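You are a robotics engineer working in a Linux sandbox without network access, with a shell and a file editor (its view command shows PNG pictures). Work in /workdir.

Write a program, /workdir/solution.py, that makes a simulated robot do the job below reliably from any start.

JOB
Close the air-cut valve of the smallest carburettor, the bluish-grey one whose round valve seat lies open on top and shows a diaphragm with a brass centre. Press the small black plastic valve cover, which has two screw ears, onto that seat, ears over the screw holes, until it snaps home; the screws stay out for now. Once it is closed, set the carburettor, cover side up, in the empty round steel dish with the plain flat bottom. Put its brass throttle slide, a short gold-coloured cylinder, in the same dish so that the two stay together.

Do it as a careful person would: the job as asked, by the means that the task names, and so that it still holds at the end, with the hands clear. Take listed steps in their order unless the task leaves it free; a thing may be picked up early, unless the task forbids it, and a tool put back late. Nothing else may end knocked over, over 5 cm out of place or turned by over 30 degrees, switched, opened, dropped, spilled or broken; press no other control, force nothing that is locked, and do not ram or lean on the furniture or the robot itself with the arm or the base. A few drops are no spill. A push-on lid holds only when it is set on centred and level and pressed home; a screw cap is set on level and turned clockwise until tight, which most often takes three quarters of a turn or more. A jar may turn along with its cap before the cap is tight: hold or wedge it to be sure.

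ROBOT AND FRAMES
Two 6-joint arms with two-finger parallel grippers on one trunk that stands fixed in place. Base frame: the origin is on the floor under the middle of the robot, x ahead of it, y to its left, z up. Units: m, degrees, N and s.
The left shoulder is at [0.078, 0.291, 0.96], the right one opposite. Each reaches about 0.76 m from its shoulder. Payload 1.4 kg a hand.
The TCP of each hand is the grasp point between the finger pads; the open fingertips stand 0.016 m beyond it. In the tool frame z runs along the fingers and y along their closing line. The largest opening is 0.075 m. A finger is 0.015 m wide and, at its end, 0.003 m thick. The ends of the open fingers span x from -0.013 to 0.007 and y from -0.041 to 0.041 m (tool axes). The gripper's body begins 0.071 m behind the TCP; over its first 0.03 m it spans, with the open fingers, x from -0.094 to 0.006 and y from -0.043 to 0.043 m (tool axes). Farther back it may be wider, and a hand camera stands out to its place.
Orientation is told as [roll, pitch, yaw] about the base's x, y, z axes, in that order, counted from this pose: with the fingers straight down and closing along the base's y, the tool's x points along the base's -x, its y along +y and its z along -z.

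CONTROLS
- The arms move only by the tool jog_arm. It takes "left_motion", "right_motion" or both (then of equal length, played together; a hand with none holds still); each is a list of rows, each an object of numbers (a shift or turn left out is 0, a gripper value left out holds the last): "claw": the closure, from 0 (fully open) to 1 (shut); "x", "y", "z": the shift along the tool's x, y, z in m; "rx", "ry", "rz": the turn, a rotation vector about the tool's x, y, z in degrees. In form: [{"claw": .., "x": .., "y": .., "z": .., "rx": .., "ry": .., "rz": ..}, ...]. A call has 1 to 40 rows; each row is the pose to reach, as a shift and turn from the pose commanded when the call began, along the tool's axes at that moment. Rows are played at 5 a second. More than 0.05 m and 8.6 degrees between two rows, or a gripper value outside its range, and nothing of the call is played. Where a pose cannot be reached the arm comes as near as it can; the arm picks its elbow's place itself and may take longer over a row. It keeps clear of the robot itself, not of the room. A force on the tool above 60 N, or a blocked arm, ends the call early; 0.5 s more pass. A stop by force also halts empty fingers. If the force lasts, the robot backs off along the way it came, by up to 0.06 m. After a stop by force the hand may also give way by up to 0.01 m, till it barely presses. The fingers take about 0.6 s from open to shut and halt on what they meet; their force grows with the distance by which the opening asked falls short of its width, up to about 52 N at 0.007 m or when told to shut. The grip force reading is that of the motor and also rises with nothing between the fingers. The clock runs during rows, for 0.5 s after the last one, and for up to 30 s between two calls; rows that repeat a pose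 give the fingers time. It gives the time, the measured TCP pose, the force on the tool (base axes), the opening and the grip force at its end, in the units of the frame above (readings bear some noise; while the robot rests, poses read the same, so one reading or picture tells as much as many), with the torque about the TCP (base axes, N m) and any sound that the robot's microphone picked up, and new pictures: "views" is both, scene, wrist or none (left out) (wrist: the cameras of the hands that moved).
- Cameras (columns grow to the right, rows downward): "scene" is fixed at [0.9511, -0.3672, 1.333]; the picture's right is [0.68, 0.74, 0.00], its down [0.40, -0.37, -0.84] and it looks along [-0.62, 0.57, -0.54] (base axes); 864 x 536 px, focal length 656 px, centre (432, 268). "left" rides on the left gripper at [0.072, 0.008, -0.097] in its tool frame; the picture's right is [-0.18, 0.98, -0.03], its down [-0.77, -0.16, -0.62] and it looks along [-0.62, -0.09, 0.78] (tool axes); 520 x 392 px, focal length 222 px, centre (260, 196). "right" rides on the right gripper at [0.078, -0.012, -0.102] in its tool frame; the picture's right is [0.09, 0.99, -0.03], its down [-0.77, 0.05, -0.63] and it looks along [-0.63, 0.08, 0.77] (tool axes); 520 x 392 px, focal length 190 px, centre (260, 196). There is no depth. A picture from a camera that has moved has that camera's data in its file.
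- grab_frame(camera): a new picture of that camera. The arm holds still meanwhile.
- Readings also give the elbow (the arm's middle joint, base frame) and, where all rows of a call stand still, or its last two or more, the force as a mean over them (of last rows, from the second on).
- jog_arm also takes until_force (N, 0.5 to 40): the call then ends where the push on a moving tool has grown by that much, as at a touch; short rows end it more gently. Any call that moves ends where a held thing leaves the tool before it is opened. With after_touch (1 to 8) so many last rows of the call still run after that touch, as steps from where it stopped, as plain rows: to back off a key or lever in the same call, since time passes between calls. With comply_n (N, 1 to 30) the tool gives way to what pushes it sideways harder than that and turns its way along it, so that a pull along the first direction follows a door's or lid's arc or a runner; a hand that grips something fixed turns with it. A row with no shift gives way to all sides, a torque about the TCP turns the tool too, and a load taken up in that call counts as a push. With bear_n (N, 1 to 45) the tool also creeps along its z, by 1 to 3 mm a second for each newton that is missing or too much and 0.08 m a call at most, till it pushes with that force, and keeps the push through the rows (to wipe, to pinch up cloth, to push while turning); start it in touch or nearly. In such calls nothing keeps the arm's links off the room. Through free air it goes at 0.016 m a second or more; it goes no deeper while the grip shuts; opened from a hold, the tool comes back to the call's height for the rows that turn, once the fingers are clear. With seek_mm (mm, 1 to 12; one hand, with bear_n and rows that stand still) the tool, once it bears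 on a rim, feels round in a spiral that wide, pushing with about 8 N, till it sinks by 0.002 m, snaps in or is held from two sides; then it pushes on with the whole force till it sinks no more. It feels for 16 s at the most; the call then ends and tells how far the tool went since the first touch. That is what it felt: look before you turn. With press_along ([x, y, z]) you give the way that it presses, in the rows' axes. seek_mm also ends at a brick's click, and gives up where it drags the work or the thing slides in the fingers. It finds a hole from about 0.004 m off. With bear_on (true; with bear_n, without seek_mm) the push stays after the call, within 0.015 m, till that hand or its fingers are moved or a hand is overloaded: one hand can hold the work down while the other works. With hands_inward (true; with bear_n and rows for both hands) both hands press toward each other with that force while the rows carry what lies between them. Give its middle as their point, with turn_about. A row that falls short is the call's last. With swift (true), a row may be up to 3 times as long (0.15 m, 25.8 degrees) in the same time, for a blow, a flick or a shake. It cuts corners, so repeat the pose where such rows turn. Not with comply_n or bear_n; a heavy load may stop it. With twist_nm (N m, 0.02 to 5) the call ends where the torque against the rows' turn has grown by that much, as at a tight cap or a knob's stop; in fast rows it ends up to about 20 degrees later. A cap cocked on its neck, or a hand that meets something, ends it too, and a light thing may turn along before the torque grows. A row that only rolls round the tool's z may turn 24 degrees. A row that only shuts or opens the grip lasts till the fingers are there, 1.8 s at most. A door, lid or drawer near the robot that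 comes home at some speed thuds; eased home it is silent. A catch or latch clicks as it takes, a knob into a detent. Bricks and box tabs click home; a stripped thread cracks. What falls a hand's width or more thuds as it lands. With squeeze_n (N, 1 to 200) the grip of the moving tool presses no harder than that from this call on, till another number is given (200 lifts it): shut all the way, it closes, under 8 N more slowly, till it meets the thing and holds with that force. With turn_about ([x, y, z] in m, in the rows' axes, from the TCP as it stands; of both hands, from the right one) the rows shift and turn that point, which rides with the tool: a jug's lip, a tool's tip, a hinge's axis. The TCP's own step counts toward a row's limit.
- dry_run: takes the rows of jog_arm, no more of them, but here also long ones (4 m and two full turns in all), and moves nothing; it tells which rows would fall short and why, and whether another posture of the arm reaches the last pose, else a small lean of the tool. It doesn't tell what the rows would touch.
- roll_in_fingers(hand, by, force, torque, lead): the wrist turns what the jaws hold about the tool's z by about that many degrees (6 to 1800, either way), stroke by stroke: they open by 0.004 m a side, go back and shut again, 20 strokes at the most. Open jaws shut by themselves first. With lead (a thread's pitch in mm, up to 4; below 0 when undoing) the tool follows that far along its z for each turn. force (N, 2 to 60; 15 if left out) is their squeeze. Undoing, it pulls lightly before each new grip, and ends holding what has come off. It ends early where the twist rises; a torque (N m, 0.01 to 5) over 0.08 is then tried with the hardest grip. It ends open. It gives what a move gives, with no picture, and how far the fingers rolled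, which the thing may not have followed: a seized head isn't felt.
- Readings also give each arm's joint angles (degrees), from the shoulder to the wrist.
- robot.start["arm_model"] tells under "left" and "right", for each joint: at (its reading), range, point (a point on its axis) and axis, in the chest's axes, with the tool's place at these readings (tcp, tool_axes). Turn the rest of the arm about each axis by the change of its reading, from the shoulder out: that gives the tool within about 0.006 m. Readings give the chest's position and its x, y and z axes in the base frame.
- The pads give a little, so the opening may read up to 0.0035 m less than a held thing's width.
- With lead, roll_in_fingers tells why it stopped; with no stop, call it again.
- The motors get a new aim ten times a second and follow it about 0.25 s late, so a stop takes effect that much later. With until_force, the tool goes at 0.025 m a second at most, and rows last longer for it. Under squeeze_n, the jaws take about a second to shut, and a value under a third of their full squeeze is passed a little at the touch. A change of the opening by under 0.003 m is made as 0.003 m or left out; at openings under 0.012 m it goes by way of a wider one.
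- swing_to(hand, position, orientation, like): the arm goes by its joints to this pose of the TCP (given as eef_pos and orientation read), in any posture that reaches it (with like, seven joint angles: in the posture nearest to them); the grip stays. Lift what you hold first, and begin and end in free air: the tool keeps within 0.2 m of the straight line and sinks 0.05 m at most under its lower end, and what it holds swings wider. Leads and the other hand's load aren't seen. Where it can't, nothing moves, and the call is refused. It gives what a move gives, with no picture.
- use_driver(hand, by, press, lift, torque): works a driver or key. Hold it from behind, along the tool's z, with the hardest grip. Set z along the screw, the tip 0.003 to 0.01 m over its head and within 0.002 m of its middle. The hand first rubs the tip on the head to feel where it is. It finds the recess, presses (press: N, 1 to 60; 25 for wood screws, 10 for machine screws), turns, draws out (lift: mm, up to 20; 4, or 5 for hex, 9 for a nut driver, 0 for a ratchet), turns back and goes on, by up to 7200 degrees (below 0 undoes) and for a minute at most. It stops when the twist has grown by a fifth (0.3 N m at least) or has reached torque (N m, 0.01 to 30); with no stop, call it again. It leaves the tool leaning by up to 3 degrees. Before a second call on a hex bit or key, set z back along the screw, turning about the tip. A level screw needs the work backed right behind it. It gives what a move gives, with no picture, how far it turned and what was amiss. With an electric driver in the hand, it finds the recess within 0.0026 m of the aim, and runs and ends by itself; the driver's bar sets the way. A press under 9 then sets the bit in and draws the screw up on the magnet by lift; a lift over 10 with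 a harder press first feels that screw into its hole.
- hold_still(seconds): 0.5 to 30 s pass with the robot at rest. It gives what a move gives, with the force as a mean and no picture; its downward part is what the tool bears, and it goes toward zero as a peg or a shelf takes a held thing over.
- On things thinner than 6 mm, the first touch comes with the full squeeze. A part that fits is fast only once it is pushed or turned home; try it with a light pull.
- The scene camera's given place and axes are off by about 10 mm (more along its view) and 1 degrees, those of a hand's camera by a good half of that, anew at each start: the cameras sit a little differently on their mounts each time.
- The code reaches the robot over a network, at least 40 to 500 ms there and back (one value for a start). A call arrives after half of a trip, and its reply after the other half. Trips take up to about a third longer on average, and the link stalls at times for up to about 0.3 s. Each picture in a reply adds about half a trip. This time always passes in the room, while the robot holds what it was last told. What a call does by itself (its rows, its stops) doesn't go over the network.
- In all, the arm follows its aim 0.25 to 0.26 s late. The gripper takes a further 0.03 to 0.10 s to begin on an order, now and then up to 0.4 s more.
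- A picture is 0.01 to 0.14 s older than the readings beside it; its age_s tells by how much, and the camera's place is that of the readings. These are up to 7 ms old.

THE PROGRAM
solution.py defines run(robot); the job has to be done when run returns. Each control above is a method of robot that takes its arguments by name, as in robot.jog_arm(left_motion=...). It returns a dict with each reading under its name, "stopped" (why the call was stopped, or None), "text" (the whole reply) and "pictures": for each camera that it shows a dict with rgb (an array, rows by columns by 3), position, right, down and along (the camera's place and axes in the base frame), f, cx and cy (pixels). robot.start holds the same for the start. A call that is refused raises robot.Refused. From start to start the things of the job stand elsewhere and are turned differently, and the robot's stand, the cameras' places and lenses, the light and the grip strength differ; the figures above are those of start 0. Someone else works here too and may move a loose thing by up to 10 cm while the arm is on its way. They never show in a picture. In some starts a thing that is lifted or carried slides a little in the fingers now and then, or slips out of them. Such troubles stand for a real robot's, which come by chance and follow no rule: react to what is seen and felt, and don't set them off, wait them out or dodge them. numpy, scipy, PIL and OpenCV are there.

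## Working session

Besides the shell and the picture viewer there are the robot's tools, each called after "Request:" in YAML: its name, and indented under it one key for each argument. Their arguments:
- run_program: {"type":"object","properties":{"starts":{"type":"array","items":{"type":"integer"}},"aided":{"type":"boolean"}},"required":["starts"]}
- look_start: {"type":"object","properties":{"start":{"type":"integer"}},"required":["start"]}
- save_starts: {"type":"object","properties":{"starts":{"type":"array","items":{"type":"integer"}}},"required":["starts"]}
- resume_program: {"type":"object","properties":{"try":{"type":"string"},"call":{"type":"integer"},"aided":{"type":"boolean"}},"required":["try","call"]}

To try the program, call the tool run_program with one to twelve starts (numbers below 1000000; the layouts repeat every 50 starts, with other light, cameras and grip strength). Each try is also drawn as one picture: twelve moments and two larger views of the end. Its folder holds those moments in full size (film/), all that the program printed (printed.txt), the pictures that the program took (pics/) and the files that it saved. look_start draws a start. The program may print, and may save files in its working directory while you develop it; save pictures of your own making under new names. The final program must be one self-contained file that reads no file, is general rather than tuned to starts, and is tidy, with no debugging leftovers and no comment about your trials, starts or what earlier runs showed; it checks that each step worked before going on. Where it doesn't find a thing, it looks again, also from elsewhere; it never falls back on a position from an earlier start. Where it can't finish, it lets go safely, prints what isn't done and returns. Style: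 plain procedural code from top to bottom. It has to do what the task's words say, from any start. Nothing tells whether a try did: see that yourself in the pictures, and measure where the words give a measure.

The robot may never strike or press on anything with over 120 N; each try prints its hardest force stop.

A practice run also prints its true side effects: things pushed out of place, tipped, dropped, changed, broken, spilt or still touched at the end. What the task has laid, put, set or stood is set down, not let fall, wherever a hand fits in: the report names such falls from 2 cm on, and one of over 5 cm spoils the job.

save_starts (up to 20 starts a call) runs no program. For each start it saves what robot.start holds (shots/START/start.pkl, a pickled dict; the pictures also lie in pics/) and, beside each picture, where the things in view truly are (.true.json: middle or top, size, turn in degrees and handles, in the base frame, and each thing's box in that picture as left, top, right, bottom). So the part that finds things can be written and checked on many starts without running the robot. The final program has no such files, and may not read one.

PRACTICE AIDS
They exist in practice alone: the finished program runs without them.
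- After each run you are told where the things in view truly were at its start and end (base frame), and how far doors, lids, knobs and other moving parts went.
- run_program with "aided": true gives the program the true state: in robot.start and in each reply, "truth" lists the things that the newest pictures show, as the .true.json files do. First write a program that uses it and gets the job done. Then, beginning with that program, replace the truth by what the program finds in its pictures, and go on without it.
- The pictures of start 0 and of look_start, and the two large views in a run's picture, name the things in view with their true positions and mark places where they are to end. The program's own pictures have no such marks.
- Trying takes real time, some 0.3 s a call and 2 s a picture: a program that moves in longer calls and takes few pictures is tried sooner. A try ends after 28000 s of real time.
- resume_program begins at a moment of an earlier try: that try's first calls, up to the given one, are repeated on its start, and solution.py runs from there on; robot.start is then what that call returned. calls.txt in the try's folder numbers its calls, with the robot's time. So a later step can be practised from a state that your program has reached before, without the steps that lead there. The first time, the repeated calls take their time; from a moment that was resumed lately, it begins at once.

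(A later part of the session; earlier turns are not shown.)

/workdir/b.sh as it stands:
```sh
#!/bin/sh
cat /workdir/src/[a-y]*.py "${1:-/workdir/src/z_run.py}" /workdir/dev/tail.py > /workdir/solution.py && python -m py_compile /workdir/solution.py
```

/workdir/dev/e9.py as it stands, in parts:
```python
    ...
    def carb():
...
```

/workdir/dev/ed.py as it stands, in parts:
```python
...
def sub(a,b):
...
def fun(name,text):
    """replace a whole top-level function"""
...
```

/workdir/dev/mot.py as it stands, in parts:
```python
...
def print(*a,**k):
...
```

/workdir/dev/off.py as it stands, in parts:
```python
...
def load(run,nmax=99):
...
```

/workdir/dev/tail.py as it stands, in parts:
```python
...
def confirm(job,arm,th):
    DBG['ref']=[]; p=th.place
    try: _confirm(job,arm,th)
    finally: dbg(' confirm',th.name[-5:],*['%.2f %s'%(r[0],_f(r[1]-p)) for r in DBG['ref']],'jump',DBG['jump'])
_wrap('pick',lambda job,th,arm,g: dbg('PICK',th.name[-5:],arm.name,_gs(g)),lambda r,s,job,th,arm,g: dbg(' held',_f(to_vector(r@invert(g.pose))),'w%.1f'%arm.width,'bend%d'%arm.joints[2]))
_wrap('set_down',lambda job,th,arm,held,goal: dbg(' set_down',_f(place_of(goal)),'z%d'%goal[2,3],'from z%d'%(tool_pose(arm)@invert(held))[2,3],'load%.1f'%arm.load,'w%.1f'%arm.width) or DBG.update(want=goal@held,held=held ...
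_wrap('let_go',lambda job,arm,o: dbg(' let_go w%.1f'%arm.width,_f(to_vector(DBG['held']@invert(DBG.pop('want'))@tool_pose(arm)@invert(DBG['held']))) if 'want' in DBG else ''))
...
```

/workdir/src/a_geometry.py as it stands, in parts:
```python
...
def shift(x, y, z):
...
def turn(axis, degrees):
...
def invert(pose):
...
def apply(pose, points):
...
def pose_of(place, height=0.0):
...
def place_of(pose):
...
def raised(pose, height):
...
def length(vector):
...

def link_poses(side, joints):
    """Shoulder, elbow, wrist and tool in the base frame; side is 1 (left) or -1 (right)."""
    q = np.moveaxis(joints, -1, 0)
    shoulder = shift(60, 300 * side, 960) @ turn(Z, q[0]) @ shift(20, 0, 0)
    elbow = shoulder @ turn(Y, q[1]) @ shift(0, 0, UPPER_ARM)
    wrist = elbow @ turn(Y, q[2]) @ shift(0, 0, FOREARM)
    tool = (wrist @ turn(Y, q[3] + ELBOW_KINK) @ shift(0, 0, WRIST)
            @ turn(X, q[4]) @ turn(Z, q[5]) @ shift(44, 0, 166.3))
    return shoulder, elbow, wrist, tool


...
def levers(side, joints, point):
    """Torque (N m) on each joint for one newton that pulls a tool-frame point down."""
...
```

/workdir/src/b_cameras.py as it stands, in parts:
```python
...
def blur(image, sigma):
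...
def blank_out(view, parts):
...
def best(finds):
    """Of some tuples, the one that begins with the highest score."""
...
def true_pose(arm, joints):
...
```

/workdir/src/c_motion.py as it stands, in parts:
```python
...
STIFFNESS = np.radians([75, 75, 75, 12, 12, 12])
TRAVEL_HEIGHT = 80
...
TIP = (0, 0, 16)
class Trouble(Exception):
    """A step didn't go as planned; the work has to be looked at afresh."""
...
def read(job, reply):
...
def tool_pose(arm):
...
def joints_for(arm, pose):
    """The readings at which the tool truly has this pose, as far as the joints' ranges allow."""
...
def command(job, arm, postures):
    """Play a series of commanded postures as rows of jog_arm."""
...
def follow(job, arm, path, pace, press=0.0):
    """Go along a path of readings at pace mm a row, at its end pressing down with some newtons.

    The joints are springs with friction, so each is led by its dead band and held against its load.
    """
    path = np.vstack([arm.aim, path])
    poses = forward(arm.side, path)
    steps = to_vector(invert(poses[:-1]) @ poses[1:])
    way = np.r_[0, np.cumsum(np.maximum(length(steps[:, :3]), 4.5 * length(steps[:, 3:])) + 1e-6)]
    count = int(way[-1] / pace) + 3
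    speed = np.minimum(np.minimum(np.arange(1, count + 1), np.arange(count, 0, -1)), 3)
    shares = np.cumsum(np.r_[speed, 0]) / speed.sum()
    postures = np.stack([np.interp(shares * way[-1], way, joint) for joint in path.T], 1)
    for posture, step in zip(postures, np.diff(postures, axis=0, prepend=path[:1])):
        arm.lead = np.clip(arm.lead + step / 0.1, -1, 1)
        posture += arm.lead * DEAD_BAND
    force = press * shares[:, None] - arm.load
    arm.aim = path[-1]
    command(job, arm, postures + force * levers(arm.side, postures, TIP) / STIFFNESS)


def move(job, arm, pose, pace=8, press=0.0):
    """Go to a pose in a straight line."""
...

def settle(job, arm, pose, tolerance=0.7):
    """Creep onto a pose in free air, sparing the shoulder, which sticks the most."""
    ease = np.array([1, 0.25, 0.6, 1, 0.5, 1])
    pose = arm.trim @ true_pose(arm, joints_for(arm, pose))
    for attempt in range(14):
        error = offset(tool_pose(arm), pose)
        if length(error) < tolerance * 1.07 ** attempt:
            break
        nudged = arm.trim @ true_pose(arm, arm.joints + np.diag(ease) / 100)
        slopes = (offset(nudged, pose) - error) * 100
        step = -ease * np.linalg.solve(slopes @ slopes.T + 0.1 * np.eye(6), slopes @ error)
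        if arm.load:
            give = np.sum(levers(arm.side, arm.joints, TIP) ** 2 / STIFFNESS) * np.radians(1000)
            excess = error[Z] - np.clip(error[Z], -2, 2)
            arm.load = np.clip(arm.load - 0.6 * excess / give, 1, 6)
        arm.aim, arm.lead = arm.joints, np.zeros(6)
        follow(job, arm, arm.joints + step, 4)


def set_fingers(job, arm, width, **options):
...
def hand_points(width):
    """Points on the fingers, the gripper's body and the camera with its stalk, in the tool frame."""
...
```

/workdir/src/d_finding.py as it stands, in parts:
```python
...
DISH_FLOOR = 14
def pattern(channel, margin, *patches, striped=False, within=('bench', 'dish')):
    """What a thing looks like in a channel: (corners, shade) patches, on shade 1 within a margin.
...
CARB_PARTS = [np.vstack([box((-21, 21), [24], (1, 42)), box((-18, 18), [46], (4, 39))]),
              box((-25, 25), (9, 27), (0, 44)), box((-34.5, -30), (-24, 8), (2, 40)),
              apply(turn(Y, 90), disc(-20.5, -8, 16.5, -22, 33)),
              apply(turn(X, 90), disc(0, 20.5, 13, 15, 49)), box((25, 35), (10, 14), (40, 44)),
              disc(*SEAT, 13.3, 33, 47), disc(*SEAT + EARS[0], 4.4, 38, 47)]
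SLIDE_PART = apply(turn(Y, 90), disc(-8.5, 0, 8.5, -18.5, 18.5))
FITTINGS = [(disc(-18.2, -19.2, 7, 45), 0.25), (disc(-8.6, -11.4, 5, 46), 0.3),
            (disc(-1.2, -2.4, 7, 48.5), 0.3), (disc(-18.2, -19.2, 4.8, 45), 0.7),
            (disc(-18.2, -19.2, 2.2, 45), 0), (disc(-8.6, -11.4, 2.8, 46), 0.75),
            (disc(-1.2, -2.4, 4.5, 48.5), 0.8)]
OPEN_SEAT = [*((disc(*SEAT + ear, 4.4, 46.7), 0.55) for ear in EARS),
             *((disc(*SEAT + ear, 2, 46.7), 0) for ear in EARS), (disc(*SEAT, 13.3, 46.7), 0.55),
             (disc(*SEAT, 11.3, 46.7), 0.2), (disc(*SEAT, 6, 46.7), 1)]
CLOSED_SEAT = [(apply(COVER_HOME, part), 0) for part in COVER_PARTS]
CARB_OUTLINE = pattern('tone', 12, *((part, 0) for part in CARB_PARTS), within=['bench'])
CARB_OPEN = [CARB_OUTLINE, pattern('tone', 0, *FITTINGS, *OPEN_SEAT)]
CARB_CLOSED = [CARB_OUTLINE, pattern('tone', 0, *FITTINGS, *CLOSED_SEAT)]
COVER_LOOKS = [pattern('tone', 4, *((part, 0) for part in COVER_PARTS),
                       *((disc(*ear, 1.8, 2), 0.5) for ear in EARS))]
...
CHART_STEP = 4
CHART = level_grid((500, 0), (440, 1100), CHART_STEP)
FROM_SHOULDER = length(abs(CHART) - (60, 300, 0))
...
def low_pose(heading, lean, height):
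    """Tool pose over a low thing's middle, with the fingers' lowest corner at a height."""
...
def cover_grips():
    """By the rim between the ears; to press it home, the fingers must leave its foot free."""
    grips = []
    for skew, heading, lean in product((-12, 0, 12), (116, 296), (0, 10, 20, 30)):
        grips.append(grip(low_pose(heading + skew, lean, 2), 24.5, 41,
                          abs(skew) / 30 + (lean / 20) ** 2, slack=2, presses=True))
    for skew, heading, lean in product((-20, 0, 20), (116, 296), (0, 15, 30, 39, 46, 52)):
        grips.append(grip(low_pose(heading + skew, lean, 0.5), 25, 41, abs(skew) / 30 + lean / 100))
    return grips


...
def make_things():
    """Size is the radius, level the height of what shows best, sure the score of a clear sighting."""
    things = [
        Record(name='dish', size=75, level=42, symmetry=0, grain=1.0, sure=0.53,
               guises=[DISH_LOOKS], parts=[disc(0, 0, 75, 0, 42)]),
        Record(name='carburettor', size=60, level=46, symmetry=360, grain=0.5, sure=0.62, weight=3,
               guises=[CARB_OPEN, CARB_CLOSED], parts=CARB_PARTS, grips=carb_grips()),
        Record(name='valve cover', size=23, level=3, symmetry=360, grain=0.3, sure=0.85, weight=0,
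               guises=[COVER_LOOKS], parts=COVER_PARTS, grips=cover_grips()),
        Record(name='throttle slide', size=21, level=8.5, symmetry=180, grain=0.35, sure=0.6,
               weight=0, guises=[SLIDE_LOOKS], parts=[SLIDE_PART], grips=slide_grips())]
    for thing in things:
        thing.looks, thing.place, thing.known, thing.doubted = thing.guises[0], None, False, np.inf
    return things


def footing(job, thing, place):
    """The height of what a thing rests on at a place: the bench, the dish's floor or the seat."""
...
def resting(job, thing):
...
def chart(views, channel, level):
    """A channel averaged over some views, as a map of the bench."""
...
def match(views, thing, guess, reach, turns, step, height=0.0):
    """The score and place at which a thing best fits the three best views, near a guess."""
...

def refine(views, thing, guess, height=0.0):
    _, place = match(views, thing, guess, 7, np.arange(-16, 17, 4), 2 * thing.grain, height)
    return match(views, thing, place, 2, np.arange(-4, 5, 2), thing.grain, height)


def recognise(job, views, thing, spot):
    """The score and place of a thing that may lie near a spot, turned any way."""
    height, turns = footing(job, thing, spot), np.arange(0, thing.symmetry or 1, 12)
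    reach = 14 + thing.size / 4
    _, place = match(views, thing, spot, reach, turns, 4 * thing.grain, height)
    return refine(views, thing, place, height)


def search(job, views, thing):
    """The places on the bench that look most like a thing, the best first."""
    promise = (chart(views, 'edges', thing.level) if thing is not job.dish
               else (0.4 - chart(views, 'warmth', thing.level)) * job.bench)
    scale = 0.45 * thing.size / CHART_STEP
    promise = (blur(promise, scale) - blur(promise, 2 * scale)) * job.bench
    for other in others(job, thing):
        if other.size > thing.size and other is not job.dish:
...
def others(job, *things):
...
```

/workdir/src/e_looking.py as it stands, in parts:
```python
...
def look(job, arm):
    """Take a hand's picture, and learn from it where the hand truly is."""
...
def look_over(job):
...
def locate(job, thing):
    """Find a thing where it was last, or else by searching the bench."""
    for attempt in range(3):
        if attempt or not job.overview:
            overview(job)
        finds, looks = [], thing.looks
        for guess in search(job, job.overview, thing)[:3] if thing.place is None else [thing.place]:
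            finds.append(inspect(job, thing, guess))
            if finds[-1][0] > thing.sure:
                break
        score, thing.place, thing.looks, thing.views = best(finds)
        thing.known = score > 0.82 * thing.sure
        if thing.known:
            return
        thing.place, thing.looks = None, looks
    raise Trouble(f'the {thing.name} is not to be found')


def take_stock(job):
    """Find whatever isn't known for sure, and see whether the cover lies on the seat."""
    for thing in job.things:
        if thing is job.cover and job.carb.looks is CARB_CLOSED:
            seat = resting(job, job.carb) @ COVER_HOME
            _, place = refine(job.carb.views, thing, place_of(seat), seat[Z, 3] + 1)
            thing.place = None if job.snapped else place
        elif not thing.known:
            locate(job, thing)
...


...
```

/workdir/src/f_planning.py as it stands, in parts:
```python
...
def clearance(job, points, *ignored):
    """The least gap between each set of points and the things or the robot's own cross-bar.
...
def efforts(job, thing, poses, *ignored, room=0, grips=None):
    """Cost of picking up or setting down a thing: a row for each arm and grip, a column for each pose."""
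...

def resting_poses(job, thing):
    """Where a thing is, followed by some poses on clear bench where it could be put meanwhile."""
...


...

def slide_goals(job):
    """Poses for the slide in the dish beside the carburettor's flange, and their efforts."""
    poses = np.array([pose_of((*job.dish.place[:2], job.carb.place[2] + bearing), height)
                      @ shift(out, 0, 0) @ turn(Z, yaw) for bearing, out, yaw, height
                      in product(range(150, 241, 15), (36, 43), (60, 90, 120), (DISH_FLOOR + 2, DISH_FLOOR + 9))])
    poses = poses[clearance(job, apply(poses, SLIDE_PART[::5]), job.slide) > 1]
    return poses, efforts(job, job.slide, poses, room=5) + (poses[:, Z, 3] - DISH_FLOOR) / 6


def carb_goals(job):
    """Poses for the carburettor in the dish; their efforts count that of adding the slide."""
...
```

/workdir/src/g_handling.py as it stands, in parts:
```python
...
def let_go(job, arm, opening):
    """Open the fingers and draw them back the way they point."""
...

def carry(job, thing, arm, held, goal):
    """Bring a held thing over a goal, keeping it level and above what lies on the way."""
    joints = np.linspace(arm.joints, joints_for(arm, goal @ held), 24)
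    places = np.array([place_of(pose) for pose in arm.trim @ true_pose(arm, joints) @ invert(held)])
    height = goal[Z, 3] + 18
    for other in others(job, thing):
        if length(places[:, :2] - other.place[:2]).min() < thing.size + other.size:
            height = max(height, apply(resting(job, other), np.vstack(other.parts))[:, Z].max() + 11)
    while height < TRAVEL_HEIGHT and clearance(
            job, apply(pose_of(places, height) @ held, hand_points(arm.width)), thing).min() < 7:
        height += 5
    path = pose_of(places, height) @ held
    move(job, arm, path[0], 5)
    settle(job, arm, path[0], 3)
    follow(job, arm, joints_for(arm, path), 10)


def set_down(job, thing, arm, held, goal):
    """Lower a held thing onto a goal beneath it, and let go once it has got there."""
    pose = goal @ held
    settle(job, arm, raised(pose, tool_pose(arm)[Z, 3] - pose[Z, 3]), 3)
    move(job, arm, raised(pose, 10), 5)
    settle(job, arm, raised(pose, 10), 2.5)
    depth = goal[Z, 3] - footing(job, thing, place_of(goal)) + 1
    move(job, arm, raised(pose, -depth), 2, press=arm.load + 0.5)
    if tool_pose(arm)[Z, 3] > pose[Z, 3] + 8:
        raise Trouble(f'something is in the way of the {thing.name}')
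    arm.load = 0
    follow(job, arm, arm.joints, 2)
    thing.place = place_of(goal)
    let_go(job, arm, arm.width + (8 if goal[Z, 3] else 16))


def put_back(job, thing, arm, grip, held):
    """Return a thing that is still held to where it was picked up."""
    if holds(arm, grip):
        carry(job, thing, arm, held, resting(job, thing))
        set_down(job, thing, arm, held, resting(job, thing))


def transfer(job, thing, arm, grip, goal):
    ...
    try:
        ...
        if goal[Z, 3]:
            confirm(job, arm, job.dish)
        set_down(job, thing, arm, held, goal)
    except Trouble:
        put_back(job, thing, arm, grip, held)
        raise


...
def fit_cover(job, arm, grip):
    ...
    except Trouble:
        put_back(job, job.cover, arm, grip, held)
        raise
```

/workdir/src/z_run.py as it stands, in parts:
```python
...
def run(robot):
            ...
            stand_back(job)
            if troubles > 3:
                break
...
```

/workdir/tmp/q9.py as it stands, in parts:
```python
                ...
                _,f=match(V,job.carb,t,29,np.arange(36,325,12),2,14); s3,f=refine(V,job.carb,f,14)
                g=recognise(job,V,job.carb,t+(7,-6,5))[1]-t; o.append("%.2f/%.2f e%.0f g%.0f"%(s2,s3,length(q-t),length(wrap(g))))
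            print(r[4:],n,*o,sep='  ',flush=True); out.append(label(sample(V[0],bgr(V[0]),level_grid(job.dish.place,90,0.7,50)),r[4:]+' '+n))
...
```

```bash
cd /workdir && python - <<'E'
import sys; sys.path.insert(0,'dev')
from ed import *
sub('''    force = press * shares[:, None] - arm.load
    arm.aim = path[-1]
    command(job, arm, postures + force * levers(arm.side, postures, TIP) / STIFFNESS)
''','''    postures += (press * shares[:, None] - arm.load) * levers(arm.side, postures, TIP) / STIFFNESS
    lead_in = np.linspace(arm.command, postures[0], 2 + int(abs(postures[0] - arm.command).sum() / 4))
    command(job, arm, np.vstack([lead_in[1:-1], postures]))
    arm.aim = path[-1]
''')
sub("def settle(job, arm, pose, tolerance=0.7):","def settle(job, arm, pose, tolerance):")
sub("for attempt in range(14):","for attempt in range(14 if tolerance < 2 else 4):")
sub("0.6 * excess / give, 1, 6)","0.6 * excess / give, 2.3, 5)")
sub('''CARB_OUTLINE = pattern('tone', 12, *((part, 0) for part in CARB_PARTS), within=['bench'])
CARB_OPEN = [CARB_OUTLINE, pattern('tone', 0, *FITTINGS, *OPEN_SEAT)]
CARB_CLOSED = [CARB_OUTLINE, pattern('tone', 0, *FITTINGS, *CLOSED_SEAT)]
''','''CARB_OUTLINE = [pattern('tone', 12, *((part, 0) for part in CARB_PARTS), within=['bench']),
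                pattern('edges', 12, *((part, 2) for part in CARB_PARTS), within=['dish'])]
CARB_OPEN = [*CARB_OUTLINE, pattern('tone', 0, *FITTINGS, *OPEN_SEAT)]
CARB_CLOSED = [*CARB_OUTLINE, pattern('tone', 0, *FITTINGS, *CLOSED_SEAT)]
''')
fun('recognise','''
def recognise(job, views, thing, spot):
    """The score and place of a thing that may lie near a spot, turned any way.

    The dish is searched as a whole, and its reflections are allowed for in the score.
    """
    height = footing(job, thing, spot)
    reach, stride, step, allowance = 14 + thing.size / 4, 12, 4 * thing.grain, 1
    if height == DISH_FLOOR:
        spot = (*job.dish.place[:2], spot[2])
        reach, stride, step, allowance = 70 - 0.6 * thing.size, 8, 3 * thing.grain, 1.25
    _, place = match(views, thing, spot, reach, np.arange(0, thing.symmetry, stride), step, height)
    score, place = refine(views, thing, place, height)
    return score * allowance, place
''')
sub("symmetry=0","symmetry=1")
fun('refine','''
def refine(views, thing, guess, height=0.0):
    """The score and exact place of a thing that lies within some mm and degrees of a guess."""
    for reach, turns, step in (7, np.arange(-16, 17, 4), 2), (2, np.arange(-4, 5, 2), 1):
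        score, guess = match(views, thing, guess, reach, turns[abs(turns) < thing.symmetry],
                             step * thing.grain, height)
    return score, guess
''')
sub("score, thing.place, thing.looks, thing.views = best(finds)\n        thing.known = score >","thing.score, thing.place, thing.looks, thing.views = best(finds)\n        thing.known = thing.score >")
fun('confirm','''
def watch_dish(job, arm):
    """Take pictures with a hand and of the scene, and see that they don't show the dish elsewhere."""
    views, dish = [look(job, arm), look_over(job)], job.dish
    finds = []
    for view in views:
        blank_out(view, [apply(tool_pose(arm), part) for part in arm.holding])
        finds.append(refine([view], dish, match([view], dish, dish.place, 112, np.zeros(1), 4)[1]))
    score, place = best(finds)
    if score > 0.72 * dish.sure and apart(place, dish.place) > 15:
        dish.place = place
        raise Trouble('the dish has been moved')
    return views


def confirm(job, arm, thing):
    """Make sure that a thing is still in its place; a clear, steep look also refines that place.

    A place that was doubted once and then borne out by close looks isn't doubted again.
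    """
    views, height = watch_dish(job, arm), footing(job, thing, thing.place)
    finds = [refine([view], thing, thing.place, height) for view in views]
    there = any(score > 0.5 * thing.sure and apart(place, thing.place) < 6 for score, place in finds)
    if not there and apart(thing.doubted, thing.place) > 4:
        thing.doubted = thing.place
        raise Trouble(f'the {thing.name} may have been moved')
    score, place = finds[0]
    sight = views[0].pose[:3, 3] - (*place[:2], height + thing.level)
    if score > 0.82 * thing.score and sight[Z] > 0.65 * length(sight) and thing is not job.dish:
        thing.place = place
''')
sub('''def link_poses(''','''def apart(first, second):
    """The level distance between places or points."""
    return length(np.subtract(first, second)[..., :2])


def link_poses(''')
sub("low_pose(heading + skew, lean, 2), 24.5","low_pose(heading + skew, lean, -0.3), 24.5")
sub('''            _, place = refine(job.carb.views, thing, place_of(seat), seat[Z, 3] + 1)''','''            thing.score, place = refine(job.carb.views, thing, place_of(seat), seat[Z, 3] + 1)''')
fun('resting_poses','''
def from_clutter(job):
    """A map of the distance to whatever lies on the bench and has no part in the job."""
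    clutter = blur(chart(job.overview, 'edges', 0), 3) > 0.2
    clutter |= cv2.dilate(chart(job.overview, 'warmth', 0), np.ones((19, 19))) < 0.15
    for thing in others(job):
        clutter &= apart(CHART, thing.place) > thing.size + 30
    return cv2.distanceTransform(np.uint8(~clutter), cv2.DIST_L2, 3) * CHART_STEP


def resting_poses(job, thing):
    """Where a thing is, followed by some poses on clear bench where it could be put meanwhile."""
    free = (job.from_edge > 0.8 * thing.size + 14) & (from_clutter(job) > thing.size + 40)
    free &= (FROM_SHOULDER < 640) & (CHART[..., X] > 220) & (apart(CHART, thing.place) < 500)
    for other in others(job, thing):
        free &= apart(CHART, other.place) > thing.size + other.size + 20
    places = np.repeat(CHART[free], 6, axis=0)
    draw = np.maximum(np.repeat(FROM_SHOULDER[free], 6), 450) - job.random.gumbel(0, 100, len(places))
    places = places[np.argsort(draw)[:2000]]
    places[:, 2] = job.random.uniform(-180, 180, len(places))
    return np.vstack([[resting(job, thing)], pose_of(places)])
''')
fun('slide_goals','''
def slide_goals(job):
    """Poses for the slide in the dish beside the carburettor's flange, and their efforts."""
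    poses = np.array([pose_of((*job.dish.place[:2], job.carb.place[2] + bearing), DISH_FLOOR + above)
                      @ shift(out, 0, 0) @ turn(Z, yaw) for bearing, out, yaw, above
                      in product(range(150, 241, 15), (37, 44), (60, 90, 120), (2, 9))])
    gap = clearance(job, apply(poses, SLIDE_PART[::5]), job.slide)
    cost = (np.maximum(8 - gap, 0) / 3) ** 2 + (poses[:, Z, 3] - DISH_FLOOR) / 6
    return poses[gap > 1], efforts(job, job.slide, poses[gap > 1], room=5) + cost[gap > 1]
''')
fun('carry','''
def carry(job, thing, arm, held, goal):
    """Bring a held thing over a goal, keeping it level and low, but above what lies on the way."""
    joints = np.linspace(arm.joints, joints_for(arm, goal @ held), 30)
    places = np.array([place_of(pose) for pose in arm.trim @ true_pose(arm, joints) @ invert(held)])
    room = 24 if thing is job.carb else 15
    levels = np.arange(room, TRAVEL_HEIGHT + 10, 3)
    poses = pose_of(places, levels[:, None])
    clear = clearance(job, apply(poses, np.vstack(thing.parts)[::3]), thing) >= room
    clear &= clearance(job, apply(poses @ held, hand_points(arm.width)), thing) >= 12
    column, row = np.int32((places[:, :2] - CHART[0, 0, :2]) / CHART_STEP).T
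    clear &= (levels[:, None] > 60) | (from_clutter(job)[row, column] > thing.size + 15)
    needed = np.where(clear, room, levels[:, None] + 3).max(0)
    heights = np.max(needed - np.maximum(apart(places, places[:, None]) - 20, 0), 1)
    path = pose_of(places, heights) @ held
    move(job, arm, path[0], 5)
    settle(job, arm, path[0], 3)
    follow(job, arm, joints_for(arm, path), 10)
''')
fun('set_down','''
def set_down(job, thing, arm, held, goal):
    """Lower a held thing onto a goal beneath it, and let go once it has got there.

    One that has tilted in the fingers touches early; an eased grip lets it right itself.
    """
    pose = goal @ held
    settle(job, arm, raised(pose, tool_pose(arm)[Z, 3] - pose[Z, 3]), 3)
    move(job, arm, raised(pose, 12), 5)
    settle(job, arm, raised(pose, 12), 2.5)
    bottom = raised(pose, footing(job, thing, place_of(goal)) - goal[Z, 3] - 1)
    move(job, arm, bottom, 2, press=arm.load + 0.5)
    short = tool_pose(arm)[Z, 3] - pose[Z, 3]
    if short > 10 + thing.size / 5:
        raise Trouble(f'something is in the way of the {thing.name}')
    arm.load = 0
    if short > 4:
        set_fingers(job, arm, 0, squeeze_n=8)
        move(job, arm, bottom, press=2)
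    follow(job, arm, arm.joints, 2)
    thing.place = place_of(goal)
    let_go(job, arm, arm.width + (8 if goal[Z, 3] else 16))
''')
fun('put_back','''
def put_aside(job, thing, arm, grip, held):
    """Set a thing that is still held down on clear bench nearby."""
    if arm.width < 5:
        return
    poses = resting_poses(job, thing)
    cost = efforts(job, thing, poses, grips=[grip])[0 if arm.side > 0 else 1]
    cost += apart(poses[:, :3, 3], tool_pose(arm)[:3, 3]) / 100
    cost[0] += 20
    carry(job, thing, arm, held, poses[cost.argmin()])
    set_down(job, thing, arm, held, poses[cost.argmin()])
''')
sub("        put_back(job, thing, arm, grip, held)","        put_aside(job, thing, arm, grip, held)")
sub("        put_back(job, job.cover, arm, grip, held)","        put_aside(job, job.cover, arm, grip, held)")
sub('''            confirm(job, arm, job.dish)
''','''            confirm(job, arm, job.dish)
        else:
            watch_dish(job, arm)
''')
sub('''    if arm.width < 5:
        return
''','''    if arm.width < 5:
        thing.place = place_of(tool_pose(arm) @ invert(held))
        return
''')
sub('"""Set a thing that is still held down on clear bench nearby."""','"""Set a thing down on clear bench nearby; if it has slipped out, note where."""')
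t=open('dev/tail.py').read()
t=t.replace("for r in DBG['ref']],'jump'","for r in DBG['ref'][2:]],'D',*['%.2f/%d'%(r[0],apart(r[1],job.dish.place)) for r in DBG['ref'][:2]],'jump'")
open('dev/tail.py','w').write(t)
E
sed -i 's/troubles > 3/troubles > 4/' src/z_run.py; ./b.sh
```

```text
(no output)
```

Request:
run_program:
  starts: [29,18,3,5,8,12,13,30]
  aided: true

```text
start 29: the program ran to its end; ended at 447 s after 150 calls; force stops 0; side effects: valve cover is still touched; picture: runs/023_start29/film.png
truly, at the start (base frame, m): small carburettor middle [0.754, 0.092, 0.805], turned 82.0 degrees; steel parts dish middle [0.602, 0.243, 0.803], turned -70.0 degrees; brass throttle slide middle [0.542, 0.039, 0.79], turned 114.0 degrees
truly, at the end (base frame, m): small carburettor middle [0.535, -0.218, 0.805], turned 35.0 degrees; steel parts dish middle [0.602, 0.243, 0.803], turned -70.0 degrees; brass throttle slide middle [0.542, 0.039, 0.79], turned 114.0 degrees; black valve cover middle [0.515, -0.33, 0.799], turned -23.0 degrees; valve diaphragm middle [0.567, -0.235, 0.826]; long paper towel middle [0.913, -0.505, 0.783], its own corners [[0.818, -0.43, 0.782], [0.806, -0.53, 0.782], [1.007, -0.537, 0.784], [0.936, -0.442, 0.784]], 100% lying open
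solution.py:732: RuntimeWarning: overflow encountered in multiply
  distance = cv2.distanceTransform(np.uint8(counts == 0), cv2.DIST_L2, 3) * step
solution.py:765: RuntimeWarning: invalid value encountered in sqrt
  weights = np.array([np.sqrt(sharpness(view, core)).mean() + 1e-6 for view in views])
CRASH ch
    score, (x, y, index) = peak(scores)
                           ~~~~^^^^^^^^
  File "solution.py", line 233, in peak
    index = np.array(np.unravel_index(scores.argmax(), scores.shape))
                                      ^^^^^^^^^^^^^
AttributeError: 'int' object has no attribute 'argmax'

start 18: the program ran to its end; ended at 1043 s after 342 calls; force stops 0; side effects: none; picture: runs/023_start18/film.png
truly, at the start (base frame, m): small carburettor middle [0.704, 0.027, 0.808], turned 100.0 degrees; steel parts dish middle [0.614, 0.162, 0.805], turned -179.0 degrees; brass throttle slide middle [0.615, 0.06, 0.793], turned 165.0 degrees
truly, at the end (base frame, m): small carburettor middle [0.621, 0.175, 0.822], turned 59.0 degrees; steel parts dish middle [0.614, 0.162, 0.805], turned -179.0 degrees; brass throttle slide middle [0.591, 0.124, 0.807], turned -30.0 degrees
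done

start 3: the program ran to its end; ended at 912 s after 321 calls; force stops 0; side effects: none; picture: runs/023_start3/film.png
truly, at the start (base frame, m): small carburettor middle [0.622, -0.039, 0.808], turned -62.0 degrees; steel parts dish middle [0.753, 0.18, 0.806], turned -120.0 degrees; brass throttle slide middle [0.548, 0.18, 0.793], turned -171.0 degrees; valve diaphragm middle [0.601, -0.068, 0.829]
truly, at the end (base frame, m): small carburettor middle [0.761, 0.254, 0.822], turned 6.0 degrees; steel parts dish middle [0.741, 0.248, 0.806], turned -118.0 degrees; brass throttle slide middle [0.712, 0.217, 0.807], turned 136.0 degrees
solution.py:732: RuntimeWarning: overflow encountered in multiply
  distance = cv2.distanceTransform(np.uint8(counts == 0), cv2.DIST_L2, 3) * step
done

start 5: the program ran to its end; ended at 890 s after 325 calls; force stops 0; side effects: none; picture: runs/023_start5/film.png
truly, at the start (base frame, m): small carburettor middle [0.549, -0.104, 0.809], turned -2.0 degrees; steel parts dish middle [0.58, 0.168, 0.806], turned 29.0 degrees; brass throttle slide middle [0.659, 0.005, 0.794], turned 61.0 degrees; valve diaphragm middle [0.564, -0.136, 0.83]
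truly, at the end (base frame, m): small carburettor middle [0.592, 0.18, 0.823], turned 21.0 degrees; steel parts dish middle [0.58, 0.168, 0.806], turned 29.0 degrees; brass throttle slide middle [0.549, 0.132, 0.808], turned -40.0 degrees
done

start 8: the program ran to its end; ended at 635 s after 214 calls; force stops 0; side effects: none; picture: runs/023_start8/film.png
truly, at the start (base frame, m): small carburettor middle [0.375, 0.031, 0.798], turned -169.0 degrees; steel parts dish middle [0.428, 0.276, 0.796], turned 77.0 degrees; brass throttle slide middle [0.258, 0.119, 0.783], turned 179.0 degrees; valve diaphragm middle [0.353, 0.059, 0.819]; black valve cover middle [0.438, -0.132, 0.779], turned -76.0 degrees; wire brush middle [0.529, 0.415, 0.795], turned -68.0 degrees; long paper towel middle [0.677, -0.459, 0.776], its own corners [[0.582, -0.384, 0.775], [0.57, -0.483, 0.775], [0.771, -0.491, 0.777], [0.7, -0.396, 0.777]], 100% lying open
truly, at the end (base frame, m): small carburettor middle [0.416, 0.286, 0.812], turned 159.0 degrees; steel parts dish middle [0.428, 0.276, 0.796], turned 77.0 degrees; brass throttle slide middle [0.46, 0.248, 0.797], turned -127.0 degrees; black valve cover middle [0.412, 0.321, 0.839], turned 159.0 degrees; valve diaphragm middle [0.412, 0.322, 0.833]; wire brush middle [0.529, 0.415, 0.795], turned -68.0 degrees
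truly, parts that move: parts scale tare button slides from 0 (shut) to 2 (open) mm: -0 at the start, -0 to -0 on the way, -0 at the end; throttle drum turns from 0 (shut) to 75 (open) degrees: -0 at the start, -0 to -0 on the way, -0 at the end
done

start 12: the program ran to its end; ended at 311 s after 108 calls; force stops 0; side effects: valve cover is still touched; picture: runs/023_start12/film.png
truly, at the start (base frame, m): small carburettor middle [0.529, 0.442, 0.81], turned -21.0 degrees; steel parts dish middle [0.384, 0.659, 0.808], turned 34.0 degrees; brass throttle slide middle [0.228, 0.573, 0.795], turned -166.0 degrees; valve diaphragm middle [0.532, 0.407, 0.831]; black valve cover middle [0.608, 0.39, 0.791], turned -44.0 degrees
truly, at the end (base frame, m): small carburettor middle [0.451, 0.435, 0.81], turned -170.0 degrees; steel parts dish middle [0.384, 0.659, 0.808], turned 34.0 degrees; brass throttle slide middle [0.228, 0.573, 0.795], turned -166.0 degrees; black valve cover middle [0.49, 0.332, 0.806], turned -47.0 degrees; valve diaphragm middle [0.429, 0.463, 0.831]; paper offcut middle [0.665, 0.705, 0.81], its own corners [[0.605, 0.71, 0.803], [0.696, 0.669, 0.787], [0.704, 0.694, 0.806], [0.653, 0.752, 0.844]], 100% lying open
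solution.py:765: RuntimeWarning: invalid value encountered in sqrt
  weights = np.array([np.sqrt(sharpness(view, core)).mean() + 1e-6 for view in views])
CRASH ch
    score, (x, y, index) = peak(scores)
                           ~~~~^^^^^^^^
  File "solution.py", line 233, in peak
    index = np.array(np.unravel_index(scores.argmax(), scores.shape))
                                      ^^^^^^^^^^^^^
AttributeError: 'int' object has no attribute 'argmax'

start 13: the program ran to its end; ended at 667 s after 243 calls; force stops 0; side effects: none; picture: runs/023_start13/film.png
truly, at the start (base frame, m): small carburettor middle [0.46, 0.031, 0.796], turned 31.0 degrees; steel parts dish middle [0.414, 0.286, 0.793], turned -11.0 degrees; brass throttle slide middle [0.355, 0.131, 0.781], turned -162.0 degrees; wire brush middle [0.567, 0.387, 0.792], turned -89.0 degrees; valve diaphragm middle [0.49, 0.012, 0.817]; black valve cover middle [0.427, -0.157, 0.776], turned -74.0 degrees; small float bowl middle [0.682, 0.366, 0.784], turned 10.0 degrees; long paper towel middle [0.665, -0.476, 0.774], its own corners [[0.57, -0.4, 0.772], [0.558, -0.499, 0.772], [0.759, -0.508, 0.774], [0.688, -0.413, 0.775]], 100% lying open
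truly, at the end (base frame, m): small carburettor middle [0.403, 0.297, 0.81], turned 159.0 degrees; steel parts dish middle [0.414, 0.286, 0.793], turned -11.0 degrees; brass throttle slide middle [0.449, 0.258, 0.794], turned -126.0 degrees; black valve cover middle [0.399, 0.331, 0.837], turned 159.0 degrees; wire brush middle [0.567, 0.387, 0.792], turned -89.0 degrees
truly, parts that move: parts scale tare button slides from 0 (shut) to 2 (open) mm: -0 at the start, -0 to -0 on the way, -0 at the end
done

start 30: the program ran to its end; ended at 1051 s after 350 calls; force stops 0; side effects: none; picture: runs/023_start30/film.png
truly, at the start (base frame, m): small carburettor middle [0.684, 0.003, 0.806], turned -17.0 degrees; steel parts dish middle [0.657, 0.22, 0.803], turned 87.0 degrees; brass throttle slide middle [0.519, -0.063, 0.791], turned 22.0 degrees
truly, at the end (base frame, m): small carburettor middle [0.666, 0.209, 0.82], turned -40.0 degrees; steel parts dish middle [0.657, 0.221, 0.803], turned 86.0 degrees; brass throttle slide middle [0.64, 0.262, 0.804], turned -161.0 degrees
truly, parts that move: parts scale tare button slides from 0 (shut) to 2 (open) mm: -0 at the start, -0 to -0 on the way, -0 at the end
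solution.py:732: RuntimeWarning: overflow encountered in multiply
  distance = cv2.distanceTransform(np.uint8(counts == 0), cv2.DIST_L2, 3) * step
the throttle slide may have been moved
done
```

```bash
cd /workdir && for s in 18 3 5 8 13 30; do echo == $s; grep -h "PICK cover.*w24" -A7 runs/023_start$s/out.txt | grep -v "^--\|inspect\|let_go\|confirm\|heard"| cut -c1-110; done; grep -h "confirm slide\|confirm dish" runs/023_*/out.txt | sed 's/jump.*//' | cut -c1-100; grep -h "inspect dish" runs/023_start3/out.txt; grep -h " let_go.*(" runs/023_*/out.txt | awk '{printf "%s %s %s %s | ", $3,$4,$5,$6}'
```

```text
== 18
170 PICK cover left w24 h116 l0
179  held (-0.1 -0.1 0.0 -0.4 0.2 0.3) w24.6 bend55
187  in hand 0.61 (-0.0 -1.4 -0.0 -0.0 -0.0 0.2) w24.6
196   press 1.5 (-0.0 0.0 0.7 -0.1 0.1 -0.1) bend67 True
197   press 4 (0.5 0.3 -0.0 -0.1 -0.1 -0.0) bend67 True
== 3
199 PICK cover right w24 h-64 l0
213  held (0.2 -0.1 0.0 -0.0 -0.4 -0.1) w24.6 bend58
220  in hand 0.70 (-0.3 -0.6 -0.0 0.0 -0.0 0.7) w24.6
227   press 1.5 (0.2 0.7 -0.5 0.2 -0.0 -0.3) bend64 True
228   press 4 (0.3 -0.1 -0.8 0.3 0.1 -0.3) bend64 True
== 5
168 PICK cover right w24 h-64 l0
181  held (0.2 -0.4 -0.0 -0.1 0.0 0.1) w24.5 bend53
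187  in hand 0.72 (-1.0 0.7 -0.0 -0.0 -0.0 0.8) w24.5
202   press 1.5 (0.4 -0.1 -0.3 -0.1 -0.1 0.2) bend54 True
203   press 4 (0.5 -0.5 -1.2 -0.2 -0.0 0.2) bend54 True
== 8
109 PICK cover right w24 h116 l0
120  held (-0.2 0.4 0.1 -0.0 0.1 0.1) w23.9 bend62
126  in hand 0.64 (-0.6 -0.3 0.0 0.0 -0.0 0.2) w23.9
133   press 1.5 (-0.3 0.4 0.3 0.1 0.1 0.1) bend57 True
134   press 4 (-0.2 0.7 -0.4 0.3 -0.0 0.2) bend57 True
== 13
133 PICK cover right w24 h116 l0
150  held (-0.2 0.4 0.5 -0.0 0.2 -0.0) w24.6 bend62
155  in hand 0.65 (-0.0 -0.7 -0.0 -0.0 -0.0 0.3) w24.6
165   press 1.5 (-0.6 0.8 0.9 0.2 -0.1 0.0) bend70 True
166   press 4 (-0.9 0.9 0.9 0.2 0.0 0.1) bend70 True
== 30
161 PICK cover right w24 h-64 l0
172  held (0.2 -0.4 0.2 -0.1 -0.1 0.1) w23.9 bend64
179  in hand 0.71 (-0.3 -0.7 -0.0 0.0 -0.0 0.5) w23.9
191   press 1.5 (-0.6 -0.1 -0.0 0.1 -0.1 0.1) bend46 True
192   press 4 (-0.2 -0.4 -0.5 0.2 -0.0 0.1) bend46 True
194  confirm dish 0.51 (-0.8 0.2 0.0) 0.33 (-2.5 -0.7 0.0) D 0.51/1 0.33/2 
212  confirm slide 0.65 (2.7 -1.0 -2.7) 0.05 (-9.1 -8.5 -20.0) D 0.51/1 0.40/1 
221  confirm dish 0.59 (-0.5 0.4 0.0) 0.28 (-0.0 1.3 0.0) D 0.59/0 0.28/1 
223  confirm dish 0.50 (-0.3 0.5 0.0) 0.48 (0.2 -1.0 0.0) D 0.50/0 0.48/0 
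244  confirm slide 0.53 (0.2 -3.0 11.9) 0.11 (9.1 9.1 -20.0) D 0.47/0 0.66/0 
308  confirm slide 0.46 (-1.2 -0.8 -1.7) 0.00 (-9.1 -9.1 -20.0) D 0.33/6 0.56/0 
320  confirm dish 0.51 (0.3 0.3 0.0) 0.54 (-0.9 1.1 0.0) D 0.51/0 0.54/1 
260  confirm dish 0.52 (0.1 0.8 0.0) 0.52 (0.2 -1.2 0.0) D 0.52/0 0.52/1 
282  confirm slide 0.57 (1.6 0.3 5.4) 0.58 (0.6 -1.8 -12.9) D 0.32/10 0.72/0 
297  confirm dish 0.45 (-0.7 0.0 0.0) 0.59 (-0.6 -0.2 0.0) D 0.45/0 0.59/0 
228  confirm dish 0.59 (0.3 0.8 0.0) 0.57 (0.5 0.6 0.0) D 0.59/1 0.57/0 
257  confirm slide 0.63 (0.5 0.6 -0.4) 0.48 (-7.2 -6.1 4.7) D 0.39/1 0.74/0 
296  confirm slide 0.42 (5.9 -4.8 -18.2) 0.02 (9.1 4.2 20.0) D 0.03/89 0.72/0 
316  confirm slide 0.43 (5.5 -4.2 -18.1) 0.00 (6.3 -9.1 13.2) D 0.03/88 0.72/0 
329  confirm dish 0.52 (0.4 0.2 0.0) 0.57 (-0.0 -0.3 0.0) D 0.52/0 0.57/0 
235  confirm dish 0.55 (-0.1 -0.8 0.0) 0.65 (-0.2 -1.3 0.0) D 0.55/0 0.65/1 
254  confirm slide 0.48 (3.1 -2.5 2.5) 0.71 (-3.4 0.3 1.7) D 0.28/2 0.54/1 
287  confirm slide 0.69 (0.6 0.9 1.2) 0.61 (-1.9 1.4 1.1) D 0.49/0 0.67/0 
304  confirm dish 0.54 (-0.6 -0.6 0.0) 0.62 (-0.1 -1.1 0.0) D 0.54/0 0.62/1 
164  confirm dish 0.62 (-1.1 -0.6 0.0) 0.59 (0.2 -0.4 0.0) D 0.62/1 0.59/0 
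182  confirm slide 0.62 (3.4 0.0 -0.0) 0.62 (-0.3 -0.9 -1.0) D 0.33/3 0.73/0 
193  confirm dish 0.61 (0.0 0.4 0.0) 0.28 (-0.5 0.8 0.0) D 0.61/0 0.28/0 
80 inspect dish 0.21 (738 218 0) moved 38.2
86 inspect dish 0.22 (806 -476 0) moved 8.8
90 inspect dish 0.19 (643 -32 0) moved 5.5
118 inspect dish 0.65 (741 251 0) moved 0.3
238 inspect dish 0.63 (741 251 0) moved 0.1
274 inspect dish 0.66 (742 250 0) moved 0.9
310 inspect dish 0.60 (741 251 0) moved 1.5
w46.9 (3.9 -0.2 2.3 | w49.5 (-1.8 0.8 -1.2 | w49.9 (-1.4 -7.4 4.3 | w16.0 (-0.8 -0.1 -1.8 | w50.1 (0.1 0.1 0.6 | w24.3 (-0.0 0.6 0.2 | w49.8 (-1.4 0.3 -2.1 | w15.6 (0.9 -0.9 -0.6 | w15.6 (-1.3 -0.6 -1.8 | w49.8 (1.3 2.4 -0.5 | w33.6 (-0.0 -1.9 -0.1 | w24.0 (-0.4 1.6 0.2 | w33.7 (-3.5 0.5 -2.0 | w16.0 (0.6 0.1 -2.4 | w33.7 (-1.5 -0.6 0.1 | w23.6 (-1.5 1.9 0.2 | w33.7 (-4.2 -3.1 -1.8 | w15.8 (-2.0 2.9 -0.3 | w15.7 (1.8 0.1 -4.2 | w33.6 (-2.0 -1.5 -0.1 | w24.1 (0.3 0.1 -1.7 | w49.7 (-4.5 0.8 1.4 | w36.0 (1.1 -1.3 1.7 | w16.1 (-0.6 -3.0 -1.7 | w49.8 (-2.3 -6.8 4.4 | w15.8 (1.7 0.7 -0.2 | 
```

```bash
cd /workdir && awk '$1>=148 && $1<=172' runs/023_start8/out.txt | cut -c1-120; python dev/lg.py 023_start8 left 164 172 carb dish | cut -c1-150;  awk '$1>=205 && $1<=212' runs/023_start18/out.txt | cut -c1-120; grep -c PICK runs/023_*/out.txt | tr '\n' ' '; grep -h "PICK\|set_down" runs/023_start{18,30,5}/out.txt | cut -c1-48 | paste - -
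```

```text
148 inspect ettor* 0.70 (379 33 -168) moved 0.9
148 PICK ettor left w49 h90 l0
152  confirm ettor 0.74 (-0.0 -0.2 -0.1) 0.63 (-0.0 0.2 -0.6) D 0.00/159 0.72/0 jump (-0.4 -0.4 -0.2) n412
159  held (0.1 0.1 1.2 -0.1 0.1 0.4) w49.8 bend53
164  confirm dish 0.62 (-1.1 -0.6 0.0) 0.59 (0.2 -0.4 0.0) D 0.62/1 0.59/0 jump (-0.7 -0.6 -0.1) n402
164  set_down (417.7 283.2 160.0) z14 from z64 load3.3 w49.8
167  let_go w49.8 (-2.3 -6.8 4.4 -1.6 0.7 -0.2)
164 grab 0 carb[414, 277, 860] y160 t8 dish[428, 276, 796] y77 t0 
165 jog_ 11 tip[406.7 257.3 817.1] F[-0.3, -0.6, -1.0] w49.8 carb[414, 279, 823] y160 t8 dish[428, 276, 796] y77 t0 
166 jog_ 10 tip[410.  261.2 807.7] F[0.9, -1.6, 3.4] w49.8 carb[418, 284, 816] y160 t5 dish[428, 276, 796] y77 t0 
167 jog_ 7 tip[410.3 262.6 808.1] F[1.5, -1.3, -0.8] w49.8 carb[418, 285, 816] y160 t4 dish[428, 276, 796] y77 t0 
168 jog_ 1 tip[410.4 262.7 808.1] F[1.5, -1.6, -0.9] w57.8 carb[419, 284, 812] y159 t0 dish[428, 276, 796] y77 t0 
169 jog_ 10 tip[408.9 264.4 824.9] F[0.0, -0.9, -2.6] w57.8 carb[419, 284, 812] y158 t0 dish[428, 276, 796] y77 t0 
170 jog_ 11 tip[407.1 260.3 887. ] F[0.2, 0.0, -1.9] w57.8 carb[419, 284, 812] y158 t0 dish[428, 276, 796] y77 t0 
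171 jog_ 9 tip[456.3 226.6 879.2] F[-5.1, 3.1, -1.2] w57.8 carb[419, 284, 812] y158 t0 dish[428, 276, 796] y77 t0 
172 grab 0 carb[419, 284, 812] y158 t0 dish[428, 276, 796] y77 t0 
205 inspect dish 0.64 (625 167 0) moved 0.6
209 inspect ettor* 0.74 (490 275 138) moved 1.3
209 PICK ettor left w49 h-90 l45
runs/023_start12/out.txt:2 runs/023_start13/out.txt:4 runs/023_start18/out.txt:6 runs/023_start29/out.txt:2 runs/023_start3/out.txt:5 runs/023_start30/out.txt:7 runs/023_start5/out.txt:6 runs/023_start8/out.txt:3 101 PICK ettor right w49 h-90 l58	120  set_down (492.0 276.0 138.2) z0 from z41 lo
136 PICK cover right w25 h116 l46	153  set_down (488.0 88.0 -35.7) z0 from z10 loa
170 PICK cover left w24 h116 l0	209 PICK ettor left w49 h-90 l45
223  set_down (631.0 180.4 60.0) z14 from z60 lo	240 PICK slide left w16 h180 l34
286  set_down (476.0 144.0 -110.6) z0 from z12 l	304 PICK slide left w16 h0 l34
320  set_down (603.8 128.3 -29.8) z16 from z59 l	98 PICK ettor left w34 h0 l52
116  set_down (548.0 -172.0 -34.9) z0 from z21 l	130 PICK cover right w25 h136 l52
147  set_down (516.0 -300.0 169.9) z0 from z18 l	161 PICK cover right w24 h-64 l0
208 PICK ettor left w34 h0 l45	228  set_down (673.6 213.9 -40.0) z14 from z59 l
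251 PICK slide right w16 h0 l34	270  set_down (512.0 0.0 84.1) z0 from z11 load0
292 PICK slide left w16 h180 l43	312 PICK slide left w16 h180 l43
329  set_down (647.3 263.7 -160.8) z16 from z71 	104 PICK ettor right w34 h0 l37
122  set_down (476.0 -136.0 3.0) z0 from z23 loa	132 PICK cover right w25 h116 l30
152  set_down (540.0 -244.0 170.2) z0 from z12 l	168 PICK cover right w24 h-64 l0
217 PICK ettor left w49 h-90 l45	235  set_down (586.2 174.9 20.0) z14 from z61 lo
250 PICK slide left w36 h-90 l52	265  set_down (492.0 20.0 13.5) z0 from z29 load
283 PICK slide left w16 h0 l24	304  set_down (545.6 134.1 -39.8) z16 from z60 l
```

```bash
cd /workdir && cat > dev/tilt.py <<'E'
import sys,re,pickle,glob
from types import SimpleNamespace
R=[]
for d in sys.argv[1:]:
    job,allv,log=pickle.load(open(f'{d}/job.pkl','rb')); t=open(f'{d}/out.txt').read()
    for m in re.finditer(r'PICK ettor \w+ (.*)\n(?:.*confirm.*\n)(\d+)  held.*\n(?:.*\n)*?(\d+)  let_go',t):
        tl=[x.get('tilt') for n,k,o in log[int(m[2]):int(m[3])+1] for x in o.get('truth') or [] if x['name']=='small carburettor']
        R.append((m[1],d[5:].replace('_start',':'),''.join('%x'%min(15,x) for x in tl[:14])))
for r in sorted(R): print(*r,end=' | ')
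E
python dev/tilt.py runs/02[123]_*
```

```text
w33 h-165 l52 022:36 00 | w33 h-165 l52 022:36 0000 | w33 h-165 l58 022:17 0011 | w33 h175 l45 022:0 000 | w34 h0 l37 021:1 0211111111100 | w34 h0 l37 023:5 02121111100 | w34 h0 l45 021:15 01111100 | w34 h0 l45 023:30 02111111111110 | w34 h0 l52 021:15 021111111100 | w34 h0 l52 022:3 01111111011101 | w34 h0 l52 022:7 0111111111100 | w34 h0 l52 023:3 01110111111100 | w34 h0 l52 023:3 02110000000110 | w34 h0 l52 023:30 02111111100 | w43 h-104 l58 022:18 000 | w49 h-90 l25 022:36 011110000 | w49 h-90 l35 021:11 011777777755 | w49 h-90 l35 022:0 0000111111111 | w49 h-90 l35 022:18 01111111111111 | w49 h-90 l35 022:25 01111110000111 | w49 h-90 l35 022:36 010bbbbbaaa999 | w49 h-90 l35 023:13 01111111000 | w49 h-90 l45 022:0 01111011100 | w49 h-90 l45 022:36 0211110011100 | w49 h-90 l45 023:18 010111110100 | w49 h-90 l45 023:5 01113333322 | w49 h-90 l52 022:17 011111111000 | w49 h-90 l52 022:18 021111100 | w49 h-90 l58 021:0 0211111100 | w49 h-90 l58 022:17 01211100000 | w49 h-90 l58 022:18 01655101000011 | w49 h-90 l58 022:25 0121100 | w49 h-90 l58 022:36 01155533 | w49 h-90 l58 023:18 03124599999970 | w49 h-90 l58 023:29 0210111111100 | w49 h90 l0 023:13 001555533 | w49 h90 l0 023:8 000888854 | w49 h90 l20 023:12 011011100000 | w66 h90 l43 022:3 011011100 | w66 h90 l52 022:7 01111100 | w68 h90 l30 021:20 0112222211 | w68 h90 l43 021:3 011100000 | 
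```

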